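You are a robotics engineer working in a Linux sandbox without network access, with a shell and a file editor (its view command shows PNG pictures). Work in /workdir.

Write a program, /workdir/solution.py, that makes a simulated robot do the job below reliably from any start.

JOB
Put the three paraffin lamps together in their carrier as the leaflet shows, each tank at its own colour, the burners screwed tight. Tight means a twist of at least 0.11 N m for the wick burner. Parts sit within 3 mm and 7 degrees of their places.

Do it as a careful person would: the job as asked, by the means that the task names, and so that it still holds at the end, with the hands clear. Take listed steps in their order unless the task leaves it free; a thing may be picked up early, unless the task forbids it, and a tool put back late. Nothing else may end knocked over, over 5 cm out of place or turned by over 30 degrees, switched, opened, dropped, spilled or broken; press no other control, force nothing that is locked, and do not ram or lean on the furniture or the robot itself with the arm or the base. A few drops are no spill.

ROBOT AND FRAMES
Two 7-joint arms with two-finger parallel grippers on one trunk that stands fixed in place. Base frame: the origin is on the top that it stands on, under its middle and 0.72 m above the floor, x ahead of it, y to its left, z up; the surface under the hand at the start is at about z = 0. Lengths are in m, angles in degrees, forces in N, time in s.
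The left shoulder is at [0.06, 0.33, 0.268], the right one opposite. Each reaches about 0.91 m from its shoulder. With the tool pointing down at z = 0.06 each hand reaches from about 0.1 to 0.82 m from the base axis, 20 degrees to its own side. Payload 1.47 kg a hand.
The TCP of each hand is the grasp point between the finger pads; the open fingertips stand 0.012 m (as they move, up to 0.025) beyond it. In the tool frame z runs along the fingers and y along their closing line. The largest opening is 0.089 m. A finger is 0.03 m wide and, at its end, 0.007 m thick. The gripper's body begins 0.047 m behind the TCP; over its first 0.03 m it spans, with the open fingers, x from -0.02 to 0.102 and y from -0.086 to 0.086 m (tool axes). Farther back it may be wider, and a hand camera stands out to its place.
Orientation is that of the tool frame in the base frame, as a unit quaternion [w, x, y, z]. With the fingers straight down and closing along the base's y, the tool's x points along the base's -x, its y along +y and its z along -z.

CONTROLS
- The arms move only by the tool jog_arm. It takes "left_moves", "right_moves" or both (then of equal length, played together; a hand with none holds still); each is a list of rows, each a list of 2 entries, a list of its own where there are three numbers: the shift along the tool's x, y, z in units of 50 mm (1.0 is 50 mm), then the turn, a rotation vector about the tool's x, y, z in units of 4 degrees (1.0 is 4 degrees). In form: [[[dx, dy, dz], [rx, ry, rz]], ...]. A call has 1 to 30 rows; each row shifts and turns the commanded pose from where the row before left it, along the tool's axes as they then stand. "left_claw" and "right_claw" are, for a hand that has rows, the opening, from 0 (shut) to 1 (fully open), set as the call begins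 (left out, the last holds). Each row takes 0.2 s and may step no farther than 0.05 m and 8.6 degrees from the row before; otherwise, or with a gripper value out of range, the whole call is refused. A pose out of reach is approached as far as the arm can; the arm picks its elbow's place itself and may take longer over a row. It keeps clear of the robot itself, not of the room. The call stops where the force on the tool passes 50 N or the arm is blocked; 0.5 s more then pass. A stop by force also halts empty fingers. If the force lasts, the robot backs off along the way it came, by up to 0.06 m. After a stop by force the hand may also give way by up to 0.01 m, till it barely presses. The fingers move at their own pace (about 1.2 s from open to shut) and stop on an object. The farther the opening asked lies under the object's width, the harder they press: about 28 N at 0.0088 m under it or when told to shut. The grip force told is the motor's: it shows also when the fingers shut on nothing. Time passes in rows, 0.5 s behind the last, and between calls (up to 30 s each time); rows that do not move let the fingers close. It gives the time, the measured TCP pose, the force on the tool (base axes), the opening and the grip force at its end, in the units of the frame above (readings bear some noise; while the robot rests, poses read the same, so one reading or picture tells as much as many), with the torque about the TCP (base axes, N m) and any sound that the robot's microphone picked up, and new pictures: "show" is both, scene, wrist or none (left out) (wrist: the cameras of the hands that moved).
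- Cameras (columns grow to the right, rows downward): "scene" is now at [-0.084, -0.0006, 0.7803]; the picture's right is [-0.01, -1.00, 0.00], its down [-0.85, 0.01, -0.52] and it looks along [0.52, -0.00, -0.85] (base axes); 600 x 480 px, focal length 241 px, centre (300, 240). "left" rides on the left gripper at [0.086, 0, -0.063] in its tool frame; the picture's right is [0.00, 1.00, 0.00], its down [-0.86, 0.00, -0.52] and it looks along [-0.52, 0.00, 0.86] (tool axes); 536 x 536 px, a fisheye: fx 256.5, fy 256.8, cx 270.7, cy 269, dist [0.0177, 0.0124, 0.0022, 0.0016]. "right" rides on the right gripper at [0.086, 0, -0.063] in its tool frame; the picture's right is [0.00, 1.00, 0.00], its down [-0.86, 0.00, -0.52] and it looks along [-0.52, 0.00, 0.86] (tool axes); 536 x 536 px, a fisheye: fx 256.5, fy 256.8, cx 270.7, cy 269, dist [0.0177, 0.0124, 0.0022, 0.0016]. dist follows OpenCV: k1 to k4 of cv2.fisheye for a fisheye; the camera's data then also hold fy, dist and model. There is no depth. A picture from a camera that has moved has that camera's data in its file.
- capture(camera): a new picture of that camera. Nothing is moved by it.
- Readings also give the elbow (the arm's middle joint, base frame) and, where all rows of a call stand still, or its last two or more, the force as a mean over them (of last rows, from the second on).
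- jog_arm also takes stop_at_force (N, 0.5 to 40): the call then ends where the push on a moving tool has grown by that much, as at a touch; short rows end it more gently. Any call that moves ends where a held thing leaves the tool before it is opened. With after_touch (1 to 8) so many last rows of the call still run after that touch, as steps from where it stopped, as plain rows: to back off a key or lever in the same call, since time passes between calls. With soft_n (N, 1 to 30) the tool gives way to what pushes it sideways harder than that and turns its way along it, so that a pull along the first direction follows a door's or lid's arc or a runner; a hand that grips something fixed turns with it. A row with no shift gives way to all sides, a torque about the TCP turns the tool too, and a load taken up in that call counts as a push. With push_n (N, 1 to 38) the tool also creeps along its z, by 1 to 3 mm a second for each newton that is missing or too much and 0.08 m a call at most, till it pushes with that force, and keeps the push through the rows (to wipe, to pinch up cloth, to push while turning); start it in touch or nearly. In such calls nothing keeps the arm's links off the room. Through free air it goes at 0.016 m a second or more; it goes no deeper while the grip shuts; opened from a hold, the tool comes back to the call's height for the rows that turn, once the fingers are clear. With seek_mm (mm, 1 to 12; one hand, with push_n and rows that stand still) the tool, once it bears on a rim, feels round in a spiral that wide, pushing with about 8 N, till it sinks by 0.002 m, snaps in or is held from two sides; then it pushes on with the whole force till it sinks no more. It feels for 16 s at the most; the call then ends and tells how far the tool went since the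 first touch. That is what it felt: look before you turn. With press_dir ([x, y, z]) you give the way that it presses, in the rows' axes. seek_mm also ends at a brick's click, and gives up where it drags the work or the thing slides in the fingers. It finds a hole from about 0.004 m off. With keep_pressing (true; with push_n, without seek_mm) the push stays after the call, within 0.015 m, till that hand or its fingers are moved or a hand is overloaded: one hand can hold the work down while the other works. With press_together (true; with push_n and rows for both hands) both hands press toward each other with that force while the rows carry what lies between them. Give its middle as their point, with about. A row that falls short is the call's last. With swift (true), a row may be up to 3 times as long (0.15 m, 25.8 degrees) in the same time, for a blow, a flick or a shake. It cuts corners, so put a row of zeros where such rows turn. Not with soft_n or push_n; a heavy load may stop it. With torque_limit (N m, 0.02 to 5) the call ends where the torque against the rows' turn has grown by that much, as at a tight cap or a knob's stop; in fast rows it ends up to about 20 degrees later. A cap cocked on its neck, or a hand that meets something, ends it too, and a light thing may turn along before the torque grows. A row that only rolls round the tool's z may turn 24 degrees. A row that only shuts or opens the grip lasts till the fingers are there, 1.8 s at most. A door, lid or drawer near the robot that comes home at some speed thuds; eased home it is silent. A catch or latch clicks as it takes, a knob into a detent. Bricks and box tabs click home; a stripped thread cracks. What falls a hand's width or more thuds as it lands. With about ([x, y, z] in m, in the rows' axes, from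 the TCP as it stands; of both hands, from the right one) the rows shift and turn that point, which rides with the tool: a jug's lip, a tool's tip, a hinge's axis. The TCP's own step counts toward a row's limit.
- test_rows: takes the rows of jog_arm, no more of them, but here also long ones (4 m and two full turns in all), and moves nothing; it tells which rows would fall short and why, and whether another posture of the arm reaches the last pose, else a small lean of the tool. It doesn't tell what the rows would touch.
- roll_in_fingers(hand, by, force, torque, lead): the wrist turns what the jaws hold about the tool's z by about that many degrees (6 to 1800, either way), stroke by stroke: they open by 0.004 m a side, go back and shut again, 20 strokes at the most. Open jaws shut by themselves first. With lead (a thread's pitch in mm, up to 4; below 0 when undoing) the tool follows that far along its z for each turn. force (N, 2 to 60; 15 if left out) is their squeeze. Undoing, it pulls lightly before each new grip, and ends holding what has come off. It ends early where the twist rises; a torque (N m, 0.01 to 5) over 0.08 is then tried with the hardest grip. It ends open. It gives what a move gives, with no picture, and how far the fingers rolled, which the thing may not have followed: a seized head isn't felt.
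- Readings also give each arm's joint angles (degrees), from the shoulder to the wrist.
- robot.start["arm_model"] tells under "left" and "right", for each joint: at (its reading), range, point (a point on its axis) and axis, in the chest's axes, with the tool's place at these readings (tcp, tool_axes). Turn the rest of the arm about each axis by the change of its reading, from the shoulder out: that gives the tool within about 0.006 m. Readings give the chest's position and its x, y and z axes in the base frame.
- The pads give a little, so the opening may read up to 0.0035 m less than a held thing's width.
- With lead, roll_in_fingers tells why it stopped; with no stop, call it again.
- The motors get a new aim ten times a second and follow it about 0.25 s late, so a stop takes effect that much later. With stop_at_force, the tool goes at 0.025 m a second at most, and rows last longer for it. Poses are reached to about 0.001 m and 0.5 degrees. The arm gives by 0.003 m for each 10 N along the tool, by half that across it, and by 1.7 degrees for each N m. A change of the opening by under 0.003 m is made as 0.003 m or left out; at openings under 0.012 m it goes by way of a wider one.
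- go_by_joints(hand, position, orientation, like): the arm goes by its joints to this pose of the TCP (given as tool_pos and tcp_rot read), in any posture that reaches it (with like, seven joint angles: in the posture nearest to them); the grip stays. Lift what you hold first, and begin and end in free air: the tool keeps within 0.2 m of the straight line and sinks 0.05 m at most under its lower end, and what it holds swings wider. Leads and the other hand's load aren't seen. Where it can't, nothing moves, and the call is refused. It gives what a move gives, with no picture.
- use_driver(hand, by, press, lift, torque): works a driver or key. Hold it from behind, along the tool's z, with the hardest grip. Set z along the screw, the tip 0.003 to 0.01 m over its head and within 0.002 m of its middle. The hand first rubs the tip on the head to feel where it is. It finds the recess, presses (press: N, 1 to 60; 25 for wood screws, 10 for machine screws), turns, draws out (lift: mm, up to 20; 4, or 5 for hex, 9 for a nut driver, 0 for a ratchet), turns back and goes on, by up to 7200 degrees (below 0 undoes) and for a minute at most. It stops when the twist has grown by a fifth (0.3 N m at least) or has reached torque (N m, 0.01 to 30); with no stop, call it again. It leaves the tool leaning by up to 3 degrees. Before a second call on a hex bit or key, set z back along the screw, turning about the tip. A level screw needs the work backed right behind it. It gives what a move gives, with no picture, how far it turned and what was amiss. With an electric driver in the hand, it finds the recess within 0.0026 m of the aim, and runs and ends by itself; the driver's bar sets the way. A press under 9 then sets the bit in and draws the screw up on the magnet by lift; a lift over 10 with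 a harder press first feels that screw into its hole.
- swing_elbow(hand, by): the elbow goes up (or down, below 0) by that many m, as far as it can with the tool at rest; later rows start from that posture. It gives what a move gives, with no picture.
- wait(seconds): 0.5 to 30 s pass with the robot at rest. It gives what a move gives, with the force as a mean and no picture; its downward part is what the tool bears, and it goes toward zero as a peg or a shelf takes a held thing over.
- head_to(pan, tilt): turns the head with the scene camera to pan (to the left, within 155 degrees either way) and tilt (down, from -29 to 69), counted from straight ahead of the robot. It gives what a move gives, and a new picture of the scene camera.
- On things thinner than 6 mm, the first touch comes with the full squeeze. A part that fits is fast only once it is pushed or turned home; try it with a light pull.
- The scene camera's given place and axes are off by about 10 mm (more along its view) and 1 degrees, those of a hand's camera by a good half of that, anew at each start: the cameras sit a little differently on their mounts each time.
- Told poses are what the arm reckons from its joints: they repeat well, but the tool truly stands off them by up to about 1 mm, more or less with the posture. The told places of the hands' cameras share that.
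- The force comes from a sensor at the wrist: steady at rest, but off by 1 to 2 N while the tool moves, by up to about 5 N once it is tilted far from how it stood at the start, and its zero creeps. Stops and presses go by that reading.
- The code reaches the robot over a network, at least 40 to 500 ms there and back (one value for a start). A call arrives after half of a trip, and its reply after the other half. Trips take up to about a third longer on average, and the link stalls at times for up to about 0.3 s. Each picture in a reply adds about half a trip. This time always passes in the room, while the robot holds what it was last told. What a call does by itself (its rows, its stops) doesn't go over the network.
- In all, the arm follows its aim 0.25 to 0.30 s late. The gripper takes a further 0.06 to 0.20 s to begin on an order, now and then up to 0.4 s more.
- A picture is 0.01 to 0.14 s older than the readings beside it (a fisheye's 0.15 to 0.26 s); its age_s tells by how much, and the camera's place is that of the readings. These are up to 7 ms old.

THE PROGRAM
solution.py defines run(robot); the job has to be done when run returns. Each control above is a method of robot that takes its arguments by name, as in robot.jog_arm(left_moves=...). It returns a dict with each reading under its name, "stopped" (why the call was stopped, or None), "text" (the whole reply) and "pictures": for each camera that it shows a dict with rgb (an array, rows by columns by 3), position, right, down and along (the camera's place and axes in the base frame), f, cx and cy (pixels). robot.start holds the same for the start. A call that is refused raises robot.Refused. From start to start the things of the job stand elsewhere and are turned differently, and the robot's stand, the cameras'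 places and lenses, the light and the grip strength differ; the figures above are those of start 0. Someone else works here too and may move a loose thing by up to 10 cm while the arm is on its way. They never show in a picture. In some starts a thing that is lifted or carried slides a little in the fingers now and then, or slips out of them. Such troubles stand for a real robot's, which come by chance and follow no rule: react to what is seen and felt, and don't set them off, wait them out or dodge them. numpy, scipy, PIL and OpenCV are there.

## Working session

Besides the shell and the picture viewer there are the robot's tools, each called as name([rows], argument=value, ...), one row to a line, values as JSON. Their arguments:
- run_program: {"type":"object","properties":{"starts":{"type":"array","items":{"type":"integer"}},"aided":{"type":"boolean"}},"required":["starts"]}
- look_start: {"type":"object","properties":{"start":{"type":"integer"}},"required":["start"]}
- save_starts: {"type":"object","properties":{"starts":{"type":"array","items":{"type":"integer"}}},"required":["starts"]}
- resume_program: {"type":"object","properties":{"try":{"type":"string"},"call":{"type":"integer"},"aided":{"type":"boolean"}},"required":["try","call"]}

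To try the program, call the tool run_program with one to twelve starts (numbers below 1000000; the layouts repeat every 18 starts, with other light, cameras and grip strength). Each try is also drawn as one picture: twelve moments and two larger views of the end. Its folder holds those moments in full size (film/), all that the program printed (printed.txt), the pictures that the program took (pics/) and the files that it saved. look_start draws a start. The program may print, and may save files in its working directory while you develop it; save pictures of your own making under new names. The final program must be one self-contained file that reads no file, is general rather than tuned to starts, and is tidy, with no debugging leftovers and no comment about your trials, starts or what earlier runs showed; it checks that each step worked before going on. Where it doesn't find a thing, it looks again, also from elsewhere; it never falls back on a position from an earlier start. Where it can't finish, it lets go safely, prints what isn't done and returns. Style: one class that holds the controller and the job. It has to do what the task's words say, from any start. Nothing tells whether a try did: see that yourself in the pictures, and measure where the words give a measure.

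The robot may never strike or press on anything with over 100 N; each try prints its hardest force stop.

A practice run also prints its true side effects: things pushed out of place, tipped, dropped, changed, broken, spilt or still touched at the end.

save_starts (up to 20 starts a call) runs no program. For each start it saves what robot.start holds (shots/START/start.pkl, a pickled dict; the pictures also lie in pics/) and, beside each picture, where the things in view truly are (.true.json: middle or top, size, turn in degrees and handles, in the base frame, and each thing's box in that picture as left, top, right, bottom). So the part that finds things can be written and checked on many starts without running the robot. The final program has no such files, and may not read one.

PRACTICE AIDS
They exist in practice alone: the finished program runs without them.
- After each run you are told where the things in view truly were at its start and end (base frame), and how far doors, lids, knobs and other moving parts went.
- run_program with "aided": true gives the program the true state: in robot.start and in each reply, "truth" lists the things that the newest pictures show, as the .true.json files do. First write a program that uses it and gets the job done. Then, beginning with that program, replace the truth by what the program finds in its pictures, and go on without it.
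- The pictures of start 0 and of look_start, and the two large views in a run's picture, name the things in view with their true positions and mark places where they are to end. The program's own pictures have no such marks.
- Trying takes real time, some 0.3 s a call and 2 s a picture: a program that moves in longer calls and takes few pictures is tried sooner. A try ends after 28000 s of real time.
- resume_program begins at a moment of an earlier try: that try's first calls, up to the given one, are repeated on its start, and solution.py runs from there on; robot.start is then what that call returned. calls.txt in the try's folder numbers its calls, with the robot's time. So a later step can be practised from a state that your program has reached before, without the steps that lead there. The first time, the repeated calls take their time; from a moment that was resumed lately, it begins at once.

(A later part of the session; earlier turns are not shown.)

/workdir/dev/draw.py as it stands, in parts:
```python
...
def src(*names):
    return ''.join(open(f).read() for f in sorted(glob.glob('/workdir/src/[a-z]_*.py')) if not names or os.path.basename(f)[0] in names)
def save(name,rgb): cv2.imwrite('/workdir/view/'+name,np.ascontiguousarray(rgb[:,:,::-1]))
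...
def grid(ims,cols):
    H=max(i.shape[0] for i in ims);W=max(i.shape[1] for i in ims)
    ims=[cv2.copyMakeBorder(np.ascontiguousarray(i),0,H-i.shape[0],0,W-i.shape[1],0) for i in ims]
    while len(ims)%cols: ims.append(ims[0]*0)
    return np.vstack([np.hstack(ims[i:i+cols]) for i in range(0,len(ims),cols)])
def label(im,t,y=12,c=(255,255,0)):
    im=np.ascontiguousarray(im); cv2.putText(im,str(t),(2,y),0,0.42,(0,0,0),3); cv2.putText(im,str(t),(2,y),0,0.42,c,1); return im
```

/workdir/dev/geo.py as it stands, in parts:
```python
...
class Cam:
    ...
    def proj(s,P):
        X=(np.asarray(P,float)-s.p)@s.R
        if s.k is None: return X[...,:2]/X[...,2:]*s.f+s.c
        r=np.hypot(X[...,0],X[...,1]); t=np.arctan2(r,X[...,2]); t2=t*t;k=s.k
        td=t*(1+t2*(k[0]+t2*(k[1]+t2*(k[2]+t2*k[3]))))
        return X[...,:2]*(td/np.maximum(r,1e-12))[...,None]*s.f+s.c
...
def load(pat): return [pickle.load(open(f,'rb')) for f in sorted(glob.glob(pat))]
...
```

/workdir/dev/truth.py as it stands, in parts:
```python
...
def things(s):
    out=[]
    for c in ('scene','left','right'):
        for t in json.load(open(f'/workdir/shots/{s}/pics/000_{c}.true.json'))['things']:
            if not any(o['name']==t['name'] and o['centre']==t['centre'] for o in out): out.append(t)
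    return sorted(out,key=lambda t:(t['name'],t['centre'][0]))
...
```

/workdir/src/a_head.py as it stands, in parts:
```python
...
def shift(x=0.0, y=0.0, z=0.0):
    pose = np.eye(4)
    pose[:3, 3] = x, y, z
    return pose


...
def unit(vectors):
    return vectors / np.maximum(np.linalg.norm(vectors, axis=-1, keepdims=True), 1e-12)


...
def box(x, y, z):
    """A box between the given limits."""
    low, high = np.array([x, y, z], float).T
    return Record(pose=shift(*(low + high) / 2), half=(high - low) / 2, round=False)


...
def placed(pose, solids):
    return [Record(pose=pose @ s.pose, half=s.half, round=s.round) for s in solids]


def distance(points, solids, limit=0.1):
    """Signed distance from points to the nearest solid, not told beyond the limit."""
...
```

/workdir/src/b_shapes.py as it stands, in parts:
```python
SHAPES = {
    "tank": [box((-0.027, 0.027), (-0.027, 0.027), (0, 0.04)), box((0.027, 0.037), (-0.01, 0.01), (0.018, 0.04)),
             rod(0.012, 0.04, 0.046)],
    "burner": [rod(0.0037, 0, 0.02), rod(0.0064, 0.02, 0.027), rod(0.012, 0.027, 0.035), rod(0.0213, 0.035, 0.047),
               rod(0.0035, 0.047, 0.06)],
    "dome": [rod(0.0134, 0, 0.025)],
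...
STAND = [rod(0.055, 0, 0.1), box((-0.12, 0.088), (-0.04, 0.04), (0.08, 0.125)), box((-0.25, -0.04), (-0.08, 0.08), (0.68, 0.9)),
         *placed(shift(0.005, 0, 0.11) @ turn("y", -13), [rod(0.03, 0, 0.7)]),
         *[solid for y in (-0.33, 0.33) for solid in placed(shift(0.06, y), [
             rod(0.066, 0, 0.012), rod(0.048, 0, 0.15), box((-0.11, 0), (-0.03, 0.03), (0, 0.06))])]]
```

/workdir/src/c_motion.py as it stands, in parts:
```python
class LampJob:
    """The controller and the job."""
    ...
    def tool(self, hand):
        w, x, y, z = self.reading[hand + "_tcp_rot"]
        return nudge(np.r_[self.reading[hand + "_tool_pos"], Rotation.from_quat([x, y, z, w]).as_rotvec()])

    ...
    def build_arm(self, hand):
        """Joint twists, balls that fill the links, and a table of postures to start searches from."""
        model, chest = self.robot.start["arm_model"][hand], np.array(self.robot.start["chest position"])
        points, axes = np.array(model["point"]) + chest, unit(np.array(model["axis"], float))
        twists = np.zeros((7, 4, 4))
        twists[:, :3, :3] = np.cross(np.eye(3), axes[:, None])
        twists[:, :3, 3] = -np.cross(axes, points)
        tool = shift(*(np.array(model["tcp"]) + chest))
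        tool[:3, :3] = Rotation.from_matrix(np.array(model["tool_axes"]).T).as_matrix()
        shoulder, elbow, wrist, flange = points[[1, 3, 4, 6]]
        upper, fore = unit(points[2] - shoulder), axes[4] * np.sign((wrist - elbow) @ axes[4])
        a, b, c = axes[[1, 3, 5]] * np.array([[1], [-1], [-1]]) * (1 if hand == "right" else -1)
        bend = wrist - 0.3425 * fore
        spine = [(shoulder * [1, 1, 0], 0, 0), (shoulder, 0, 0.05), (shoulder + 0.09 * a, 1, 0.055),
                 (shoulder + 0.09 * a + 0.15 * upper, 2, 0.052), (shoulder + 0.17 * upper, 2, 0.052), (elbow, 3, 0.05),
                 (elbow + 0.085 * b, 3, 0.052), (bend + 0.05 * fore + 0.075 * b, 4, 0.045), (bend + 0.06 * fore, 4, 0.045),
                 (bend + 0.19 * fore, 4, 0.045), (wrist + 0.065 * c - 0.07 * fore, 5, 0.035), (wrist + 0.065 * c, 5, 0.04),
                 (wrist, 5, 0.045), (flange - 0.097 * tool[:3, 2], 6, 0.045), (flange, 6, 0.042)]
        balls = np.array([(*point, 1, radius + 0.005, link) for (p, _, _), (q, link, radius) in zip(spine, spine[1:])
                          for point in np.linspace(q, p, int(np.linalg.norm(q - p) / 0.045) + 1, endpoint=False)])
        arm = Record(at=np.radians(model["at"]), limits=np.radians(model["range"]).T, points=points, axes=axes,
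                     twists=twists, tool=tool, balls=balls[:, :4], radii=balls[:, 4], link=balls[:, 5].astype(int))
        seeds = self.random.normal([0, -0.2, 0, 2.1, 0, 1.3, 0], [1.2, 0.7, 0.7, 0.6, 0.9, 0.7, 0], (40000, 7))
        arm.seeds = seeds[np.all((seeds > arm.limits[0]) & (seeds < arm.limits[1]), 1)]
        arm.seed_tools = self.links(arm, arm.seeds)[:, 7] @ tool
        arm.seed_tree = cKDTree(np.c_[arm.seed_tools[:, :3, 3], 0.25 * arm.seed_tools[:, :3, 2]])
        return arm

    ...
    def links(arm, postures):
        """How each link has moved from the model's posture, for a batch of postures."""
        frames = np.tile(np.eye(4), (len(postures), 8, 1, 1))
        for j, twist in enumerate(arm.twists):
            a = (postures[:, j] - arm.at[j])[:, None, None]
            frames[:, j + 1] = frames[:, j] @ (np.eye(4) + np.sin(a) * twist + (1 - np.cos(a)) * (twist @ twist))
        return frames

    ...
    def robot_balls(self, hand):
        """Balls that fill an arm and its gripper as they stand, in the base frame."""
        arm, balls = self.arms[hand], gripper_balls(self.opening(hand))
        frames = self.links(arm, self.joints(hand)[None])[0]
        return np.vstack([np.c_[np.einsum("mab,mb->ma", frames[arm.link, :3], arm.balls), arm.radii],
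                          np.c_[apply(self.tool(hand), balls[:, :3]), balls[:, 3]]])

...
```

```bash
cd /workdir; cat dev/mock.py; cat > dev/carve1.py <<'EOF'
import sys; sys.path.insert(0,'/workdir/dev')
from draw import *; from geo import Cam; import cal0
exec(src())
D=pickle.load(open('/workdir/runs/012_start0/data.pkl','rb'))
class R: start=D['start']
j=LampJob(R)
ims=[]
for s in D['shots']:
    pic=dict(s['pic']); pic['rgb']=cv2.imdecode(pic['png'],1); c=Cam(pic,cal0.CR)
    im=cv2.resize(pic['rgb'],None,fx=2,fy=2,interpolation=cv2.INTER_CUBIC)
    j.reading=s['reading']; B=j.robot_balls('left')
    m=np.zeros(im.shape[:2],np.uint8)
    for b in B:
        d=b[:3]-c.p; L=np.linalg.norm(d); d/=L; u=unit(np.cross(d,[0.1,0.2,1])); v=np.cross(d,u); a=np.linspace(0,6.3,30)
        P=b[:3]+b[3]*(np.cos(a)[:,None]*u+np.sin(a)[:,None]*v)
        cv2.fillPoly(m,[np.round(c.proj(P)*2+0.5).astype(np.int32)],1)
    cs,_=cv2.findContours(m,cv2.RETR_LIST,cv2.CHAIN_APPROX_NONE); cv2.drawContours(im,cs,-1,(255,0,0),1)
    # rotate upright
    k=1 if c.R[2,0]>0 else 3
    im=np.rot90(im,k)
    ims.append(label(im[60:900,250:750],np.round(s['reading']['left_joint angles']).astype(int).tolist()))
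save('a.png',grid(ims[:8],4)); save('b.png',grid(ims[8:],3))
EOF
python dev/carve1.py
```

```text
import pickle,numpy as np
from scipy.spatial.transform import Rotation
class Mock:
    class Refused(Exception): pass
    def __init__(s,n):
        s.start=pickle.load(open(f'/workdir/shots/{n}/start.pkl','rb')); s.r={k:v for k,v in s.start.items() if k!='pictures'}; s.n=0
    def go_by_joints(s,hand,position,orientation,like):
        s.n+=1; s.r=dict(s.r); s.r[hand+'_tool_pos']=position; s.r[hand+'_tcp_rot']=orientation; s.r[hand+'_joint angles']=np.round(like,1).tolist(); return s.r
    def jog_arm(s,**k):
        s.n+=1; s.r=dict(s.r)
        for h in('left','right'):
            if h+'_claw' in k: s.r[h+'_gripper_width']=k[h+'_claw']*0.089
            if h+'_moves' not in k: continue
            T=s.job.tool(h); q=s.job.joints(h)[None]
            for d,r in k[h+'_moves']:
                M=np.eye(4); M[:3,3]=np.array(d)*0.05; M[:3,:3]=Rotation.from_rotvec(np.array(r)*4,degrees=True).as_matrix(); T=T@M; q,_=s.job.solve(s.job.arms[h],T[None],q,6)
            x,y,z,w=Rotation.from_matrix(T[:3,:3]).as_quat(); s.r[h+'_tool_pos']=T[:3,3].tolist(); s.r[h+'_tcp_rot']=[w,x,y,z]; s.r[h+'_joint angles']=np.degrees(q[0]).round(1).tolist()
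        return s.r
    def capture(s,camera): return {'pictures':{camera:dict(rgb=np.zeros((2,2,3),np.uint8))}}
```

View /workdir/view/a.png

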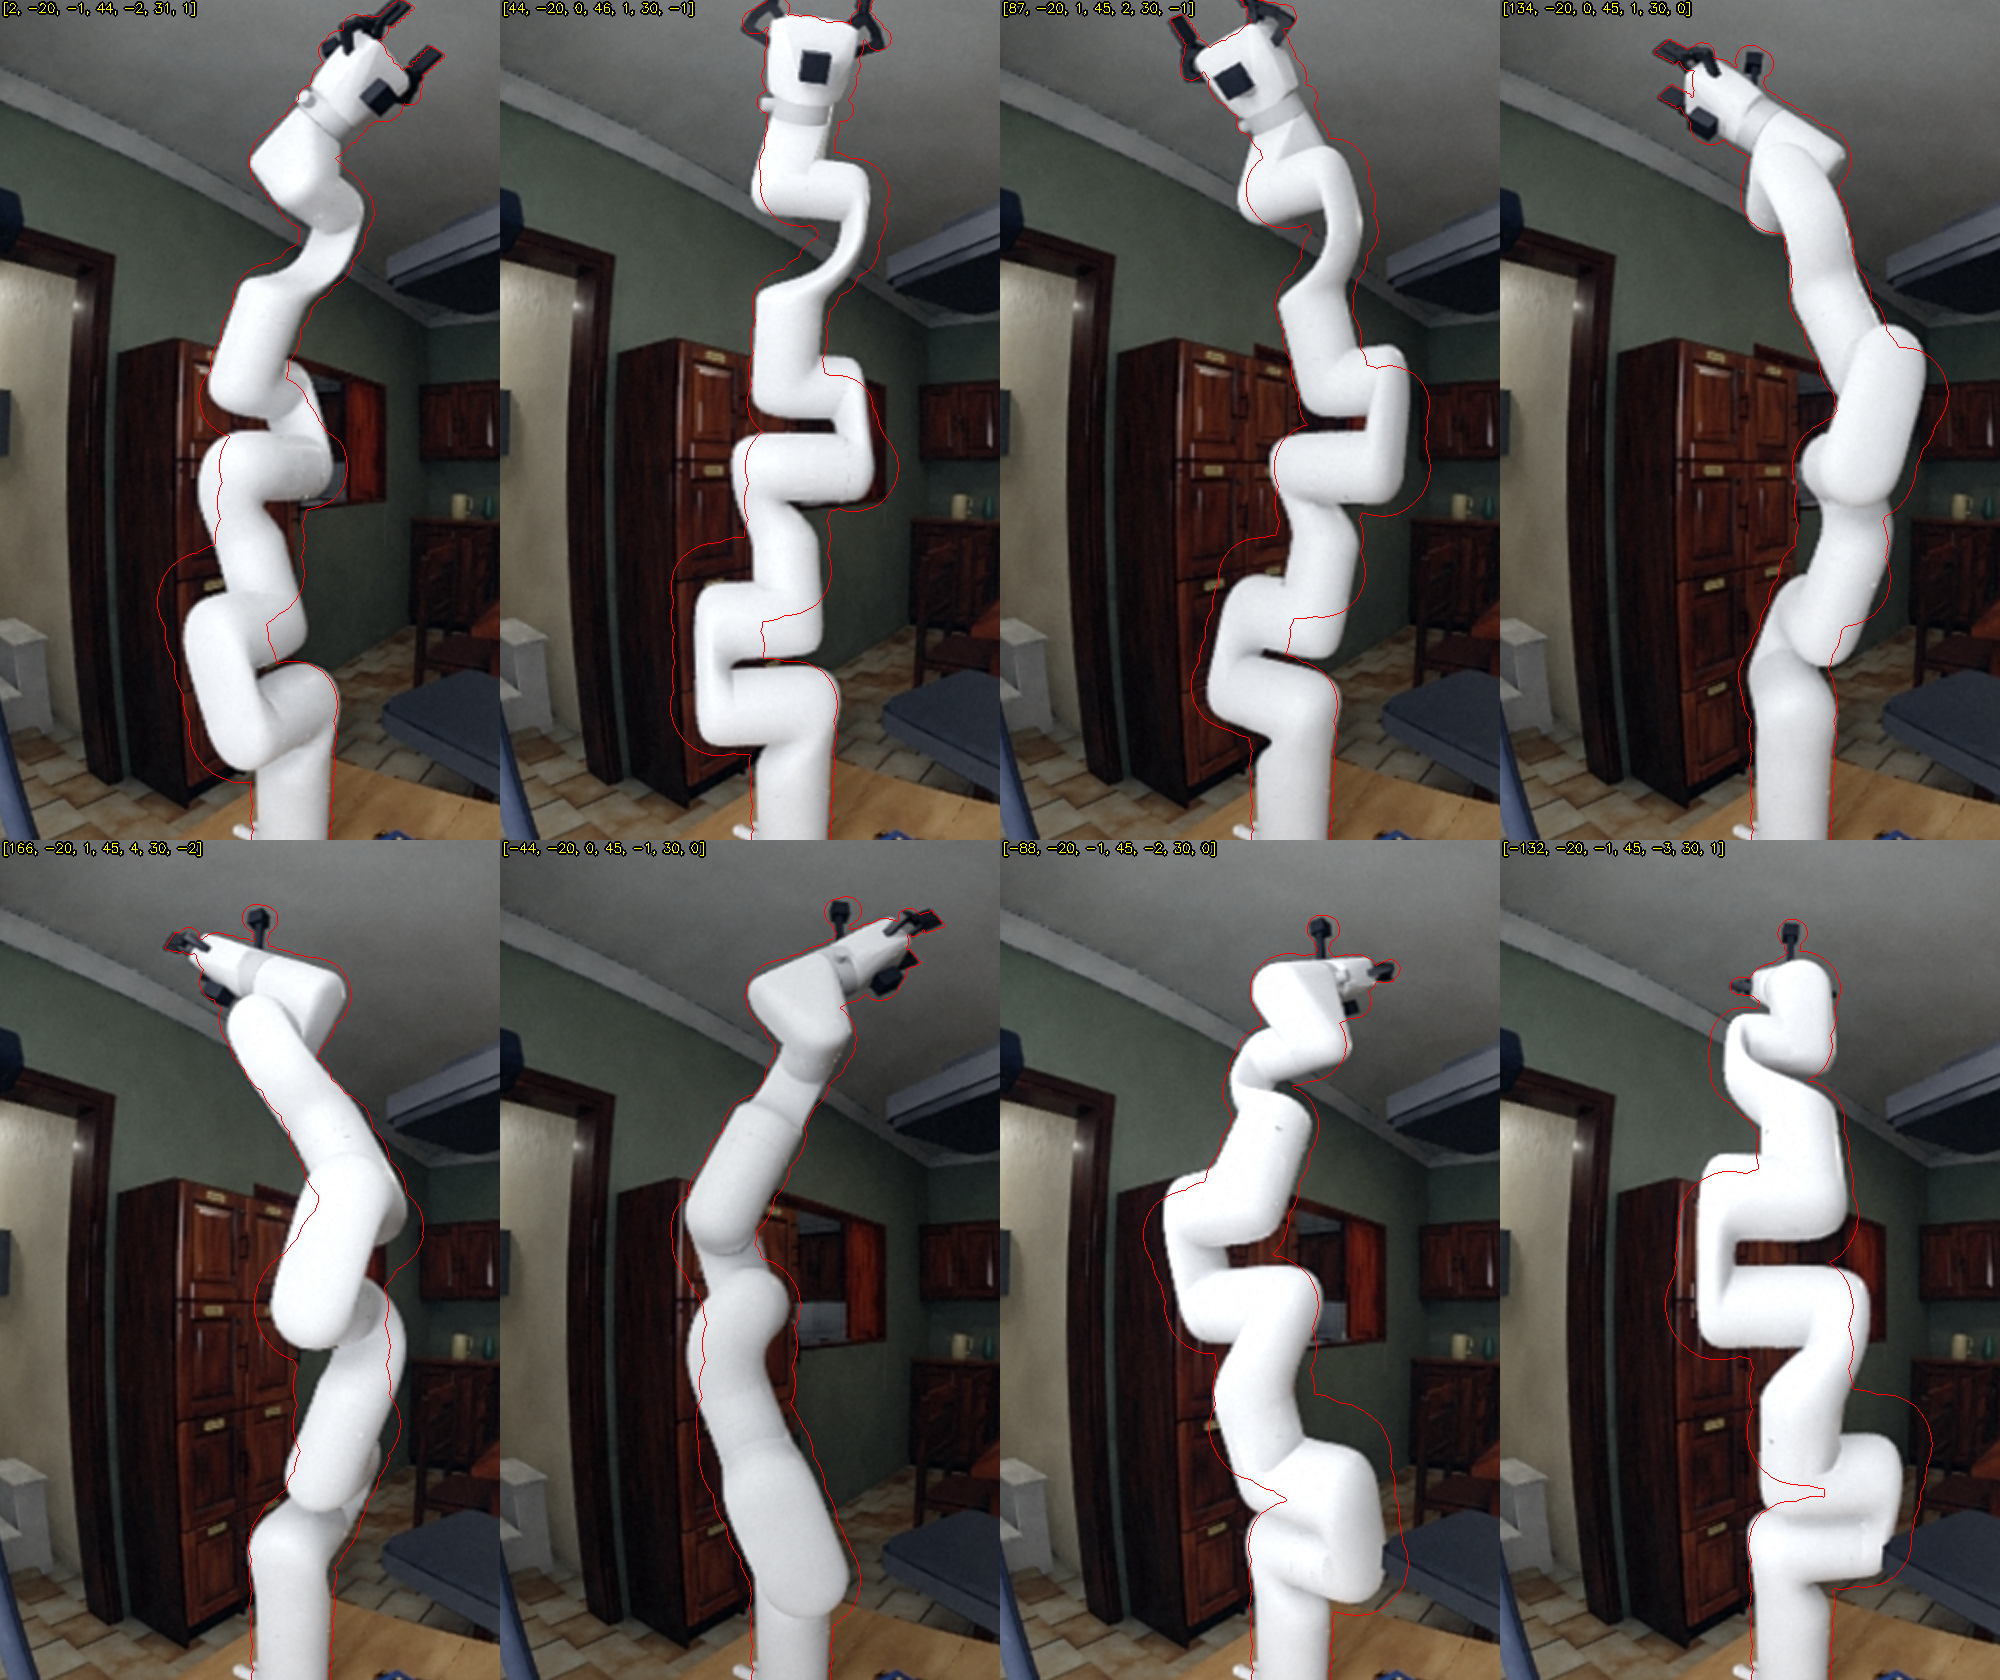

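```bash
cd /workdir; python - <<'EOF'
import re
s=open('src/c_motion.py').read()
old=s[s.index("        spine = [(shoulder * [1, 1, 0]"):s.index("        balls = np.array([(*point, 1, radius")]
new='''        spine = [(shoulder * [1, 1, 0], 0, 0), (shoulder, 0, 0.05), (shoulder + 0.065 * a, 1, 0.052),
                 (shoulder + 0.06 * a + 0.118 * upper, 2, 0.052), (shoulder + 0.11 * upper - 0.005 * a, 2, 0.052),
                 (shoulder + 0.21 * upper, 2, 0.046), (elbow - 0.017 * b, 3, 0.046), (elbow + 0.068 * b, 3, 0.045),
                 (bend + 0.098 * fore + 0.062 * b, 4, 0.043), (bend + 0.09 * fore, 4, 0.045), (bend + 0.185 * fore, 4, 0.042),
                 (wrist + 0.05 * c - 0.085 * fore, 5, 0.033), (wrist + 0.048 * c, 5, 0.039), (wrist - 0.022 * c, 5, 0.042),
                 (flange - 0.1 * tool[:3, 2], 6, 0.046), (flange, 6, 0.042)]
'''
s=s.replace(old,new); open('src/c_motion.py','w').write(s)
EOF
python dev/carve1.py
```

```text
(no output)
```

View /workdir/view/a.png

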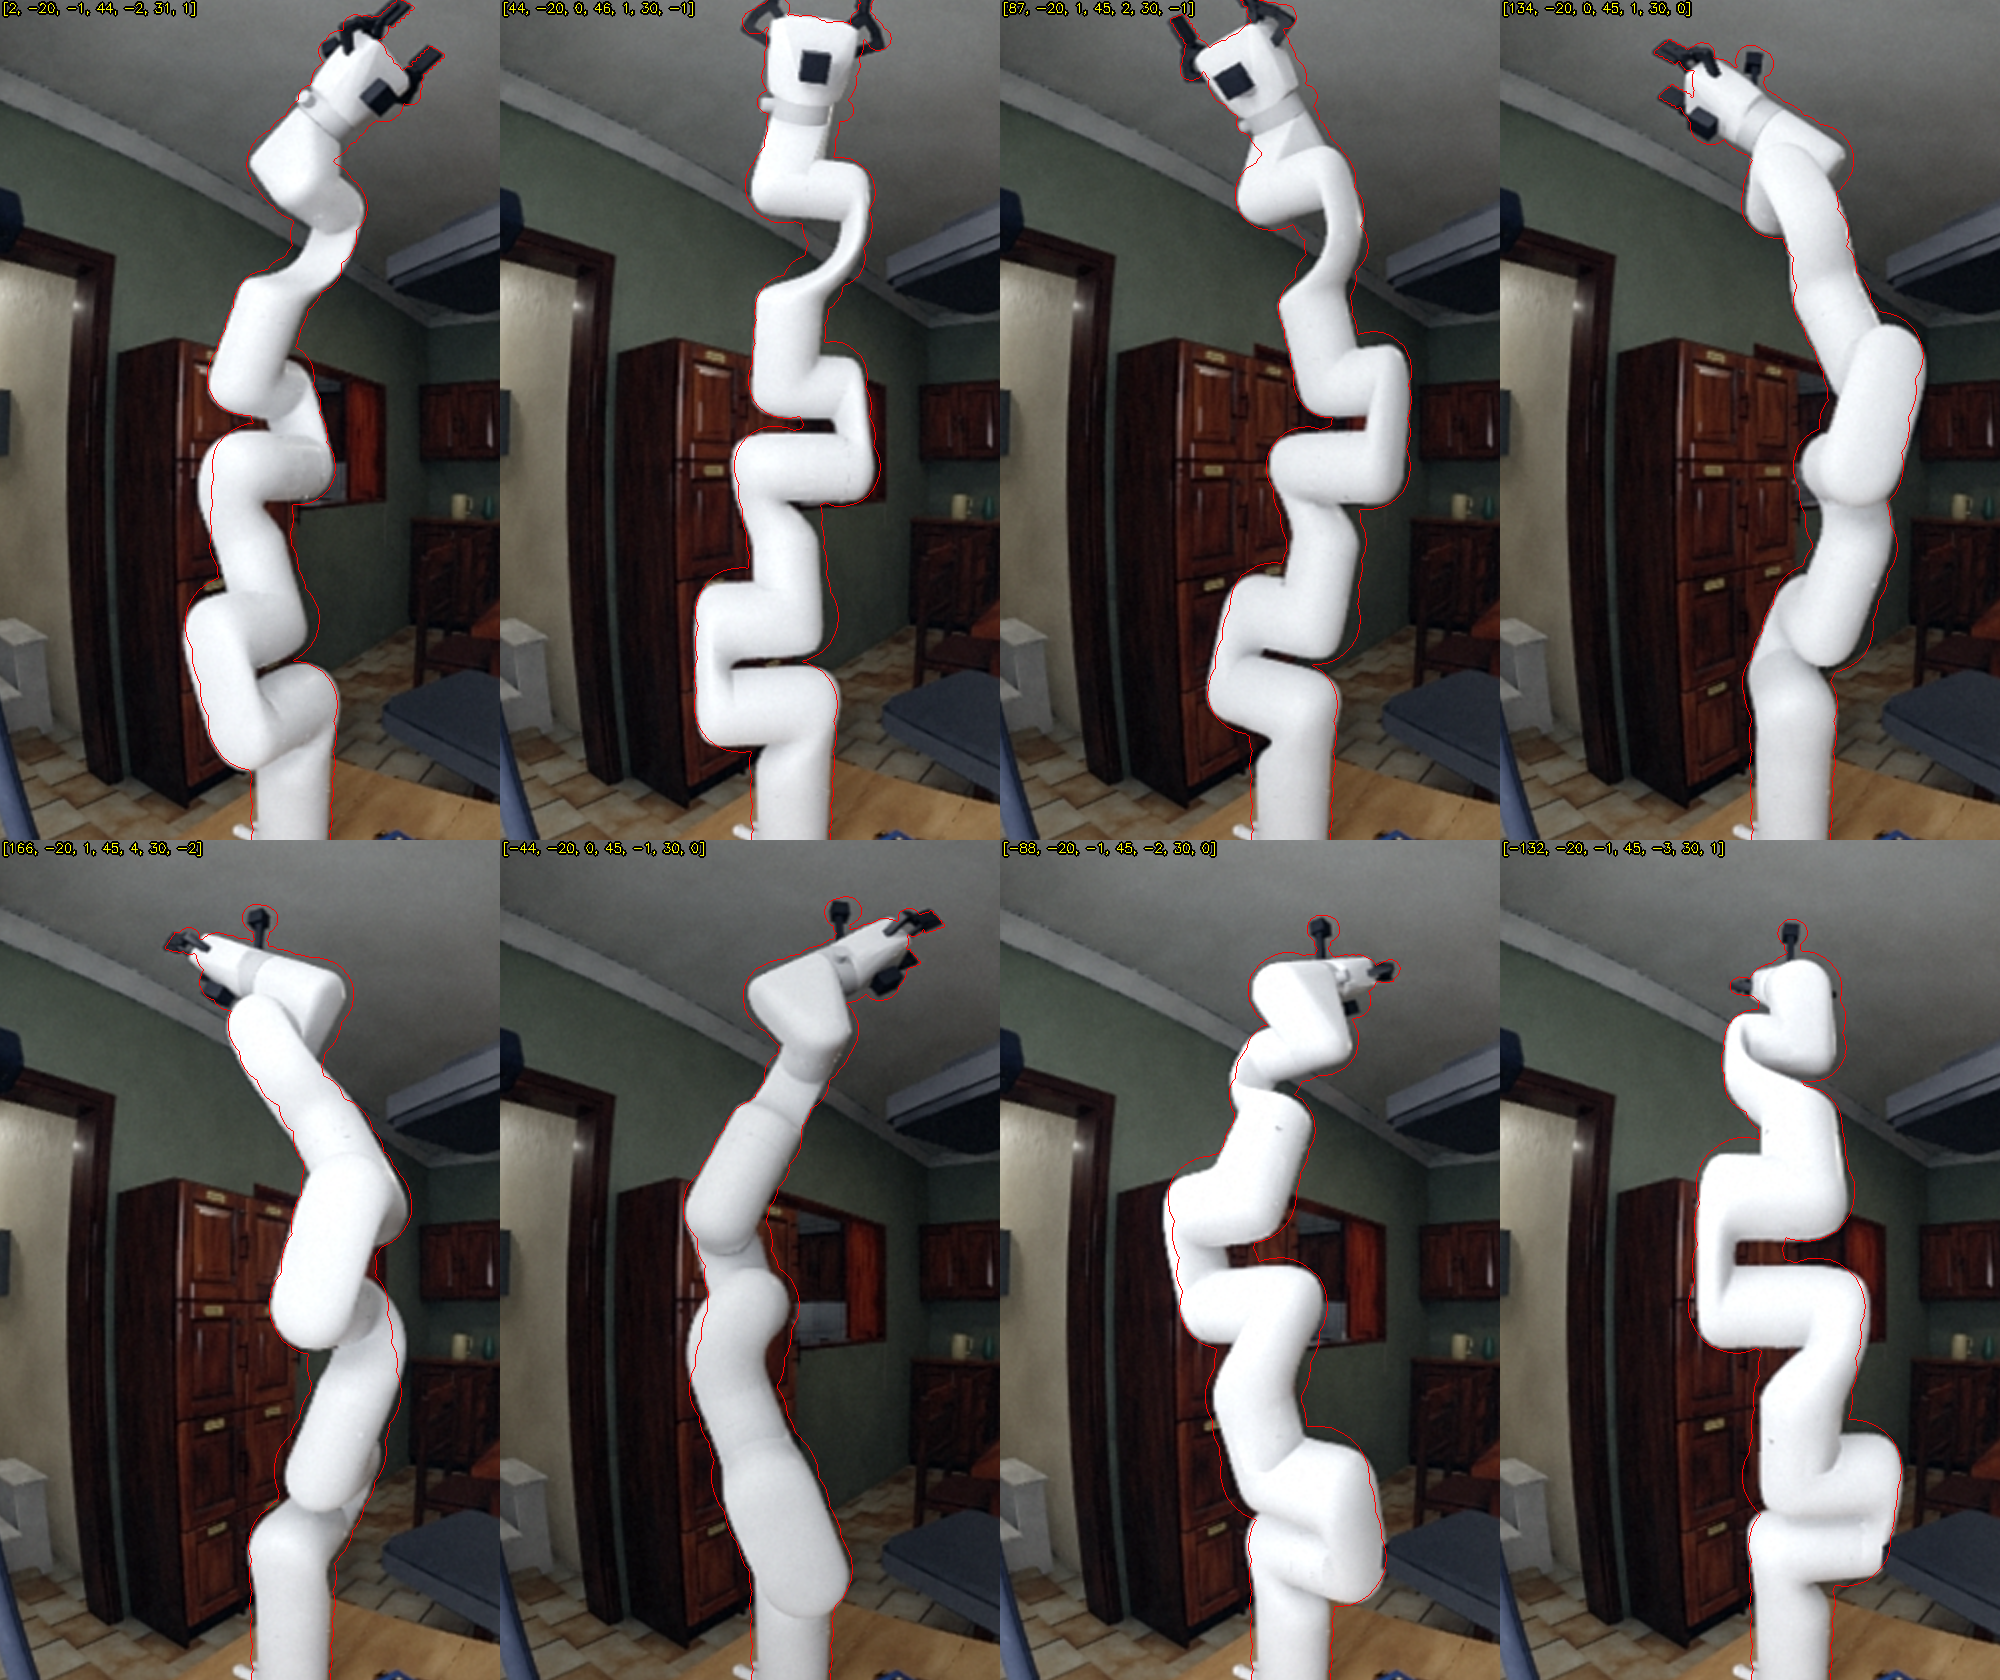

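```bash
cd /workdir; python - <<'EOF'
s=open('src/c_motion.py').read()
s=s.replace("(shoulder + 0.21 * upper, 2, 0.046), (elbow - 0.017 * b, 3, 0.046)","(shoulder + 0.21 * upper, 2, 0.046),\n                 (0.4 * elbow + 0.6 * (shoulder + 0.255 * upper) - 0.014 * b, 3, 0.046), (elbow - 0.017 * b, 3, 0.046)")
s=s.replace("(flange - 0.1 * tool[:3, 2], 6, 0.046)","(flange - 0.1 * tool[:3, 2] - 0.006 * c, 6, 0.047)")
open('src/c_motion.py','w').write(s)
s=open('src/b_shapes.py').read()
old=s[s.index('    "room"'):s.index('}\nSTAND')]
new='''    "room": [box((-2, 2), (-2, 2), (-1, 0)), box((-2, 2), (-1, -0.62), (0, 0.25)), box((-2, 2), (-1, -0.595), (0.222, 0.25)),
             box((-2, 2), (-1, -0.675), (0, 2)), box((-2, -0.42), (-1, -0.5), (0, 2)), box((0.5, 2), (-1, -0.5), (0, 2))],
'''
open('src/b_shapes.py','w').write(s.replace(old,new))
EOF
grep -h -i -B1 "upper arm" runs/011_start21/log.txt runs/011_start30/log.txt runs/010_start21/log.txt | cut -c1-330 | head -20
cat > /tmp/t1.py <<'EOF'
import sys; sys.path.insert(0,'/workdir/dev')
from draw import *; from truth import things
exec(src())
for lay in(3,12):
    class R: start=pickle.load(open(f'/workdir/shots/{lay}/start.pkl','rb'))
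    j=LampJob(R); C=[t for t in things(lay) if 'carrier' in t['name']][0]['centre']; print(C)
    sol=placed(shift(C[0],C[1]),SHAPES['room'])
    arm=j.arms['right']
    for q in ([135,-60,-20,168,0,100,0],):
        fr=j.links(arm,np.radians([q]))[0]; ce=np.einsum('mab,mb->ma',fr[arm.link,:3],arm.balls)
        print(np.c_[ce,arm.link,distance(ce,sol[1:],0.3)-arm.radii,distance(ce,STAND,0.3)-arm.radii])
EOF
python /tmp/t1.py | head -50
```

```text
98 157.7 go_by_joints right [0.155, -0.1302, 0.3878] [118, -45, -20, 123, -24, 114, 7] w 0.0888 F [-0.5, -0.4, 0.2]  like [123, -47, -23, 123, -26, 115, 11] real 5.0 
99 159.7 go_by_joints right [0.0509, -0.2065, 0.1672] [131, -60, -23, 166, -19, 94, 6] w 0.0888 F [-0.5, -0.2, 0.2]  like [135, -63, -27, 166, -22, 95, 9] real 7.7 stopped (right hand): the arm was blocked (upper arm on something outside); the commanded pose is now the measured one
--
96 147.9 go_by_joints right [0.0656, -0.0932, 0.2953] [120, -40, -15, 138, -17, 95, 152] w 0.0888 F [0.4, -0.3, 0.4]  like [128, -42, -20, 137, -20, 97, 156] real 4.8 
97 150.4 go_by_joints right [0.0373, -0.2026, 0.1616] [137, -60, -16, 169, -20, 91, 164] w 0.0888 F [0.0, 0.0, 0.3]  like [140, -62, -18, 169, -22, 92, 167] real 6.2 stopped (right hand): the arm was blocked (upper arm on something outside); the commanded pose is now the measured one
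[0.26, 0.115, 0.026]
[[ 0.0599 -0.3298  0.268   0.      0.0963  0.063 ]
 [ 0.0599 -0.3298  0.2233  0.      0.0952  0.0183]
 [ 0.0599 -0.3298  0.1787  0.      0.1013 -0.0263]
 [ 0.0599 -0.3298  0.134   0.      0.1191 -0.071 ]
 [ 0.0599 -0.3298  0.0893  0.      0.1202 -0.1028]
 [ 0.0599 -0.3298  0.0447  0.      0.1202 -0.0997]
 [ 0.0139 -0.3758  0.268   1.      0.0488  0.0622]
 [ 0.0369 -0.3528  0.268   1.      0.0715  0.061 ]
 [ 0.0897 -0.4445  0.327   2.      0.0278  0.1335]
 [ 0.0645 -0.4216  0.3073  2.      0.0249  0.1063]
 [ 0.0392 -0.3987  0.2877  2.      0.0326  0.0827]
 [ 0.1308 -0.3936  0.323   2.      0.0561  0.1223]
 [ 0.1103 -0.4191  0.325   2.      0.0396  0.1262]
 [ 0.1885 -0.4584  0.373   2.      0.0506  0.209 ]
 [ 0.1693 -0.4368  0.3563  2.      0.0638  0.1804]
 [ 0.15   -0.4152  0.3397  2.      0.0596  0.1533]
 [ 0.2125 -0.4908  0.4244  3.      0.0182  0.249 ]
 [ 0.2005 -0.4746  0.3987  3.      0.0344  0.2413]
 [ 0.2212 -0.4883  0.4624  3.      0.0207  0.249 ]
 [ 0.288  -0.4421  0.4372  3.      0.0679  0.25  ]
 [ 0.2546 -0.4652  0.4498  3.      0.0448  0.25  ]
 [ 0.2258 -0.3413  0.4773  4.      0.1707  0.252 ]
 [ 0.2466 -0.3749  0.4639  4.      0.1371  0.252 ]
 [ 0.2673 -0.4085  0.4505  4.      0.1035  0.252 ]
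 [ 0.1821 -0.3808  0.4982  4.      0.1292  0.25  ]
 [ 0.204  -0.3611  0.4878  4.      0.1489  0.25  ]
 [ 0.1234 -0.3125  0.4678  4.      0.2005  0.253 ]
 [ 0.143  -0.3353  0.478   4.      0.1777  0.253 ]
 [ 0.1625 -0.358   0.4881  4.      0.155   0.253 ]
 [ 0.1179 -0.2333  0.4298  5.      0.262   0.2278]
 [ 0.1206 -0.2729  0.4488  5.      0.2491  0.262 ]
 [ 0.0638 -0.1733  0.4032  5.      0.256   0.1387]
 [ 0.0908 -0.2033  0.4165  5.      0.256   0.1802]
 [ 0.0088 -0.2114  0.424   5.      0.1952  0.1471]
 [ 0.0363 -0.1923  0.4136  5.      0.228   0.1392]
 [-0.0257 -0.153   0.3858  6.      0.2161  0.0743]
 [-0.0084 -0.1822  0.4049  6.      0.2012  0.1078]
 [-0.0141 -0.205   0.301   6.      0.1848  0.1294]
 [-0.0179 -0.1876  0.3293  6.      0.1962  0.1126]
 [-0.0218 -0.1703  0.3575  6.      0.2083  0.0959]]
[0.26, 0.115, 0.026]
[[ 0.0599 -0.3301  0.2681  0.      0.096   0.0631]
 [ 0.0599 -0.3301  0.2234  0.      0.0949  0.0184]
 [ 0.0599 -0.3301  0.1787  0.      0.101  -0.0263]
 [ 0.0599 -0.3301  0.1341  0.      0.1188 -0.0709]
 [ 0.0599 -0.3301  0.0894  0.      0.1199 -0.1029]
 [ 0.0599 -0.3301  0.0447  0.      0.1199 -0.0997]
 [ 0.0139 -0.3761  0.2681  1.      0.0485  0.0623]
 [ 0.0369 -0.3531  0.2681  1.      0.0712  0.0611]
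```

```bash
cd /workdir; cat > /tmp/t1.py <<'EOF'
import sys; sys.path.insert(0,'/workdir/dev')
from draw import *; from truth import things
import re
exec(src())
for run,lay in(('011_start21',3),('011_start30',12),('010_start21',3),('009_start21',3)):
    class R: start=pickle.load(open(f'/workdir/shots/{lay}/start.pkl','rb'))
    j=LampJob(R); arm=j.arms['right']; out=[]
    for l in open(f'/workdir/runs/{run}/log.txt') if os.path.exists(f'/workdir/runs/{run}/log.txt') else []:
        m=re.findall(r'\[([^\]]*)\]',l)
        if ' right ' not in l or len(m)<2 or 'REFUSED' in l: continue
        q=eval(m[1])
        fr=j.links(arm,np.radians([q]))[0]; ce=np.einsum('mab,mb->ma',fr[arm.link,:3],arm.balls)
        y=ce[:,1]-arm.radii; i=y.argmin(); out.append((round(y[i]-0.115,4),ce[i].round(3).tolist(),int(arm.link[i]),q,'blocked' in l))
    print(run); [print('  ',o) for o in sorted(out)[:5]]
EOF
python /tmp/t1.py | head -50; cat > /tmp/t2.py <<'EOF'
import sys; sys.path.insert(0,'/workdir/dev')
from draw import *
D=pickle.load(open('/workdir/runs/011_start21/data.pkl','rb'))
ims=[label(cv2.imdecode(s['pic']['png'],1),s['hand']+s['tag']) for s in D['shots'] if s['hand']=='right' and (s['tag'].startswith('survey') or s['tag']=='start')]
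sc=cv2.imread('/workdir/shots/3/pics/000_scene.png')[:,:,::-1]
save('a.png',grid(ims+[sc],3))
EOF
python /tmp/t2.py
```

```text
011_start21
   (np.float64(-0.6709), [0.388, -0.512, 0.74], 5, (88, -11, -95, 68, -3, 110, -139), False)
   (np.float64(-0.6661), [0.202, -0.5, 0.425], 3, (131, -60, -23, 166, -19, 94, 6), True)
   (np.float64(-0.652), [0.136, -0.486, 0.476], 3, (118, -45, -20, 123, -24, 114, 7), False)
   (np.float64(-0.6516), [0.215, -0.486, 0.428], 3, (137, -59, -14, 169, -18, 89, 166), False)
   (np.float64(-0.6496), [0.161, -0.484, 0.467], 3, (128, -47, 2, 139, -3, 105, 140), False)
011_start30
   (np.float64(-0.6597), [0.393, -0.501, 0.742], 5, (89, -11, -94, 68, -4, 110, -148), False)
   (np.float64(-0.6531), [0.217, -0.487, 0.424], 3, (137, -60, -16, 169, -20, 91, 164), True)
   (np.float64(-0.6347), [0.131, -0.469, 0.49], 3, (120, -40, -15, 138, -17, 95, 152), False)
   (np.float64(-0.6276), [0.052, -0.463, 0.543], 3, (55, -32, -2, 142, -4, 74, 152), False)
   (np.float64(-0.6149), [0.159, -0.449, 0.491], 3, (131, -40, -26, 138, -22, 93, 137), False)
010_start21
   (np.float64(-0.6581), [0.216, -0.492, 0.42], 3, (136, -61, -14, 169, -20, 91, 164), False)
   (np.float64(-0.6362), [0.088, -0.47, 0.499], 3, (104, -37, -19, 134, -8, 99, 126), False)
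   (np.float64(-0.6239), [0.491, -0.462, 0.527], 6, (14, -9, -20, 108, -62, 81, -85), False)
   (np.float64(-0.6186), [0.49, -0.457, 0.375], 6, (7, -4, -16, 125, -66, 68, -66), False)
   (np.float64(-0.5919), [0.031, -0.427, 0.556], 3, (21, -18, -17, 115, -63, 90, -81), False)
009_start21
```

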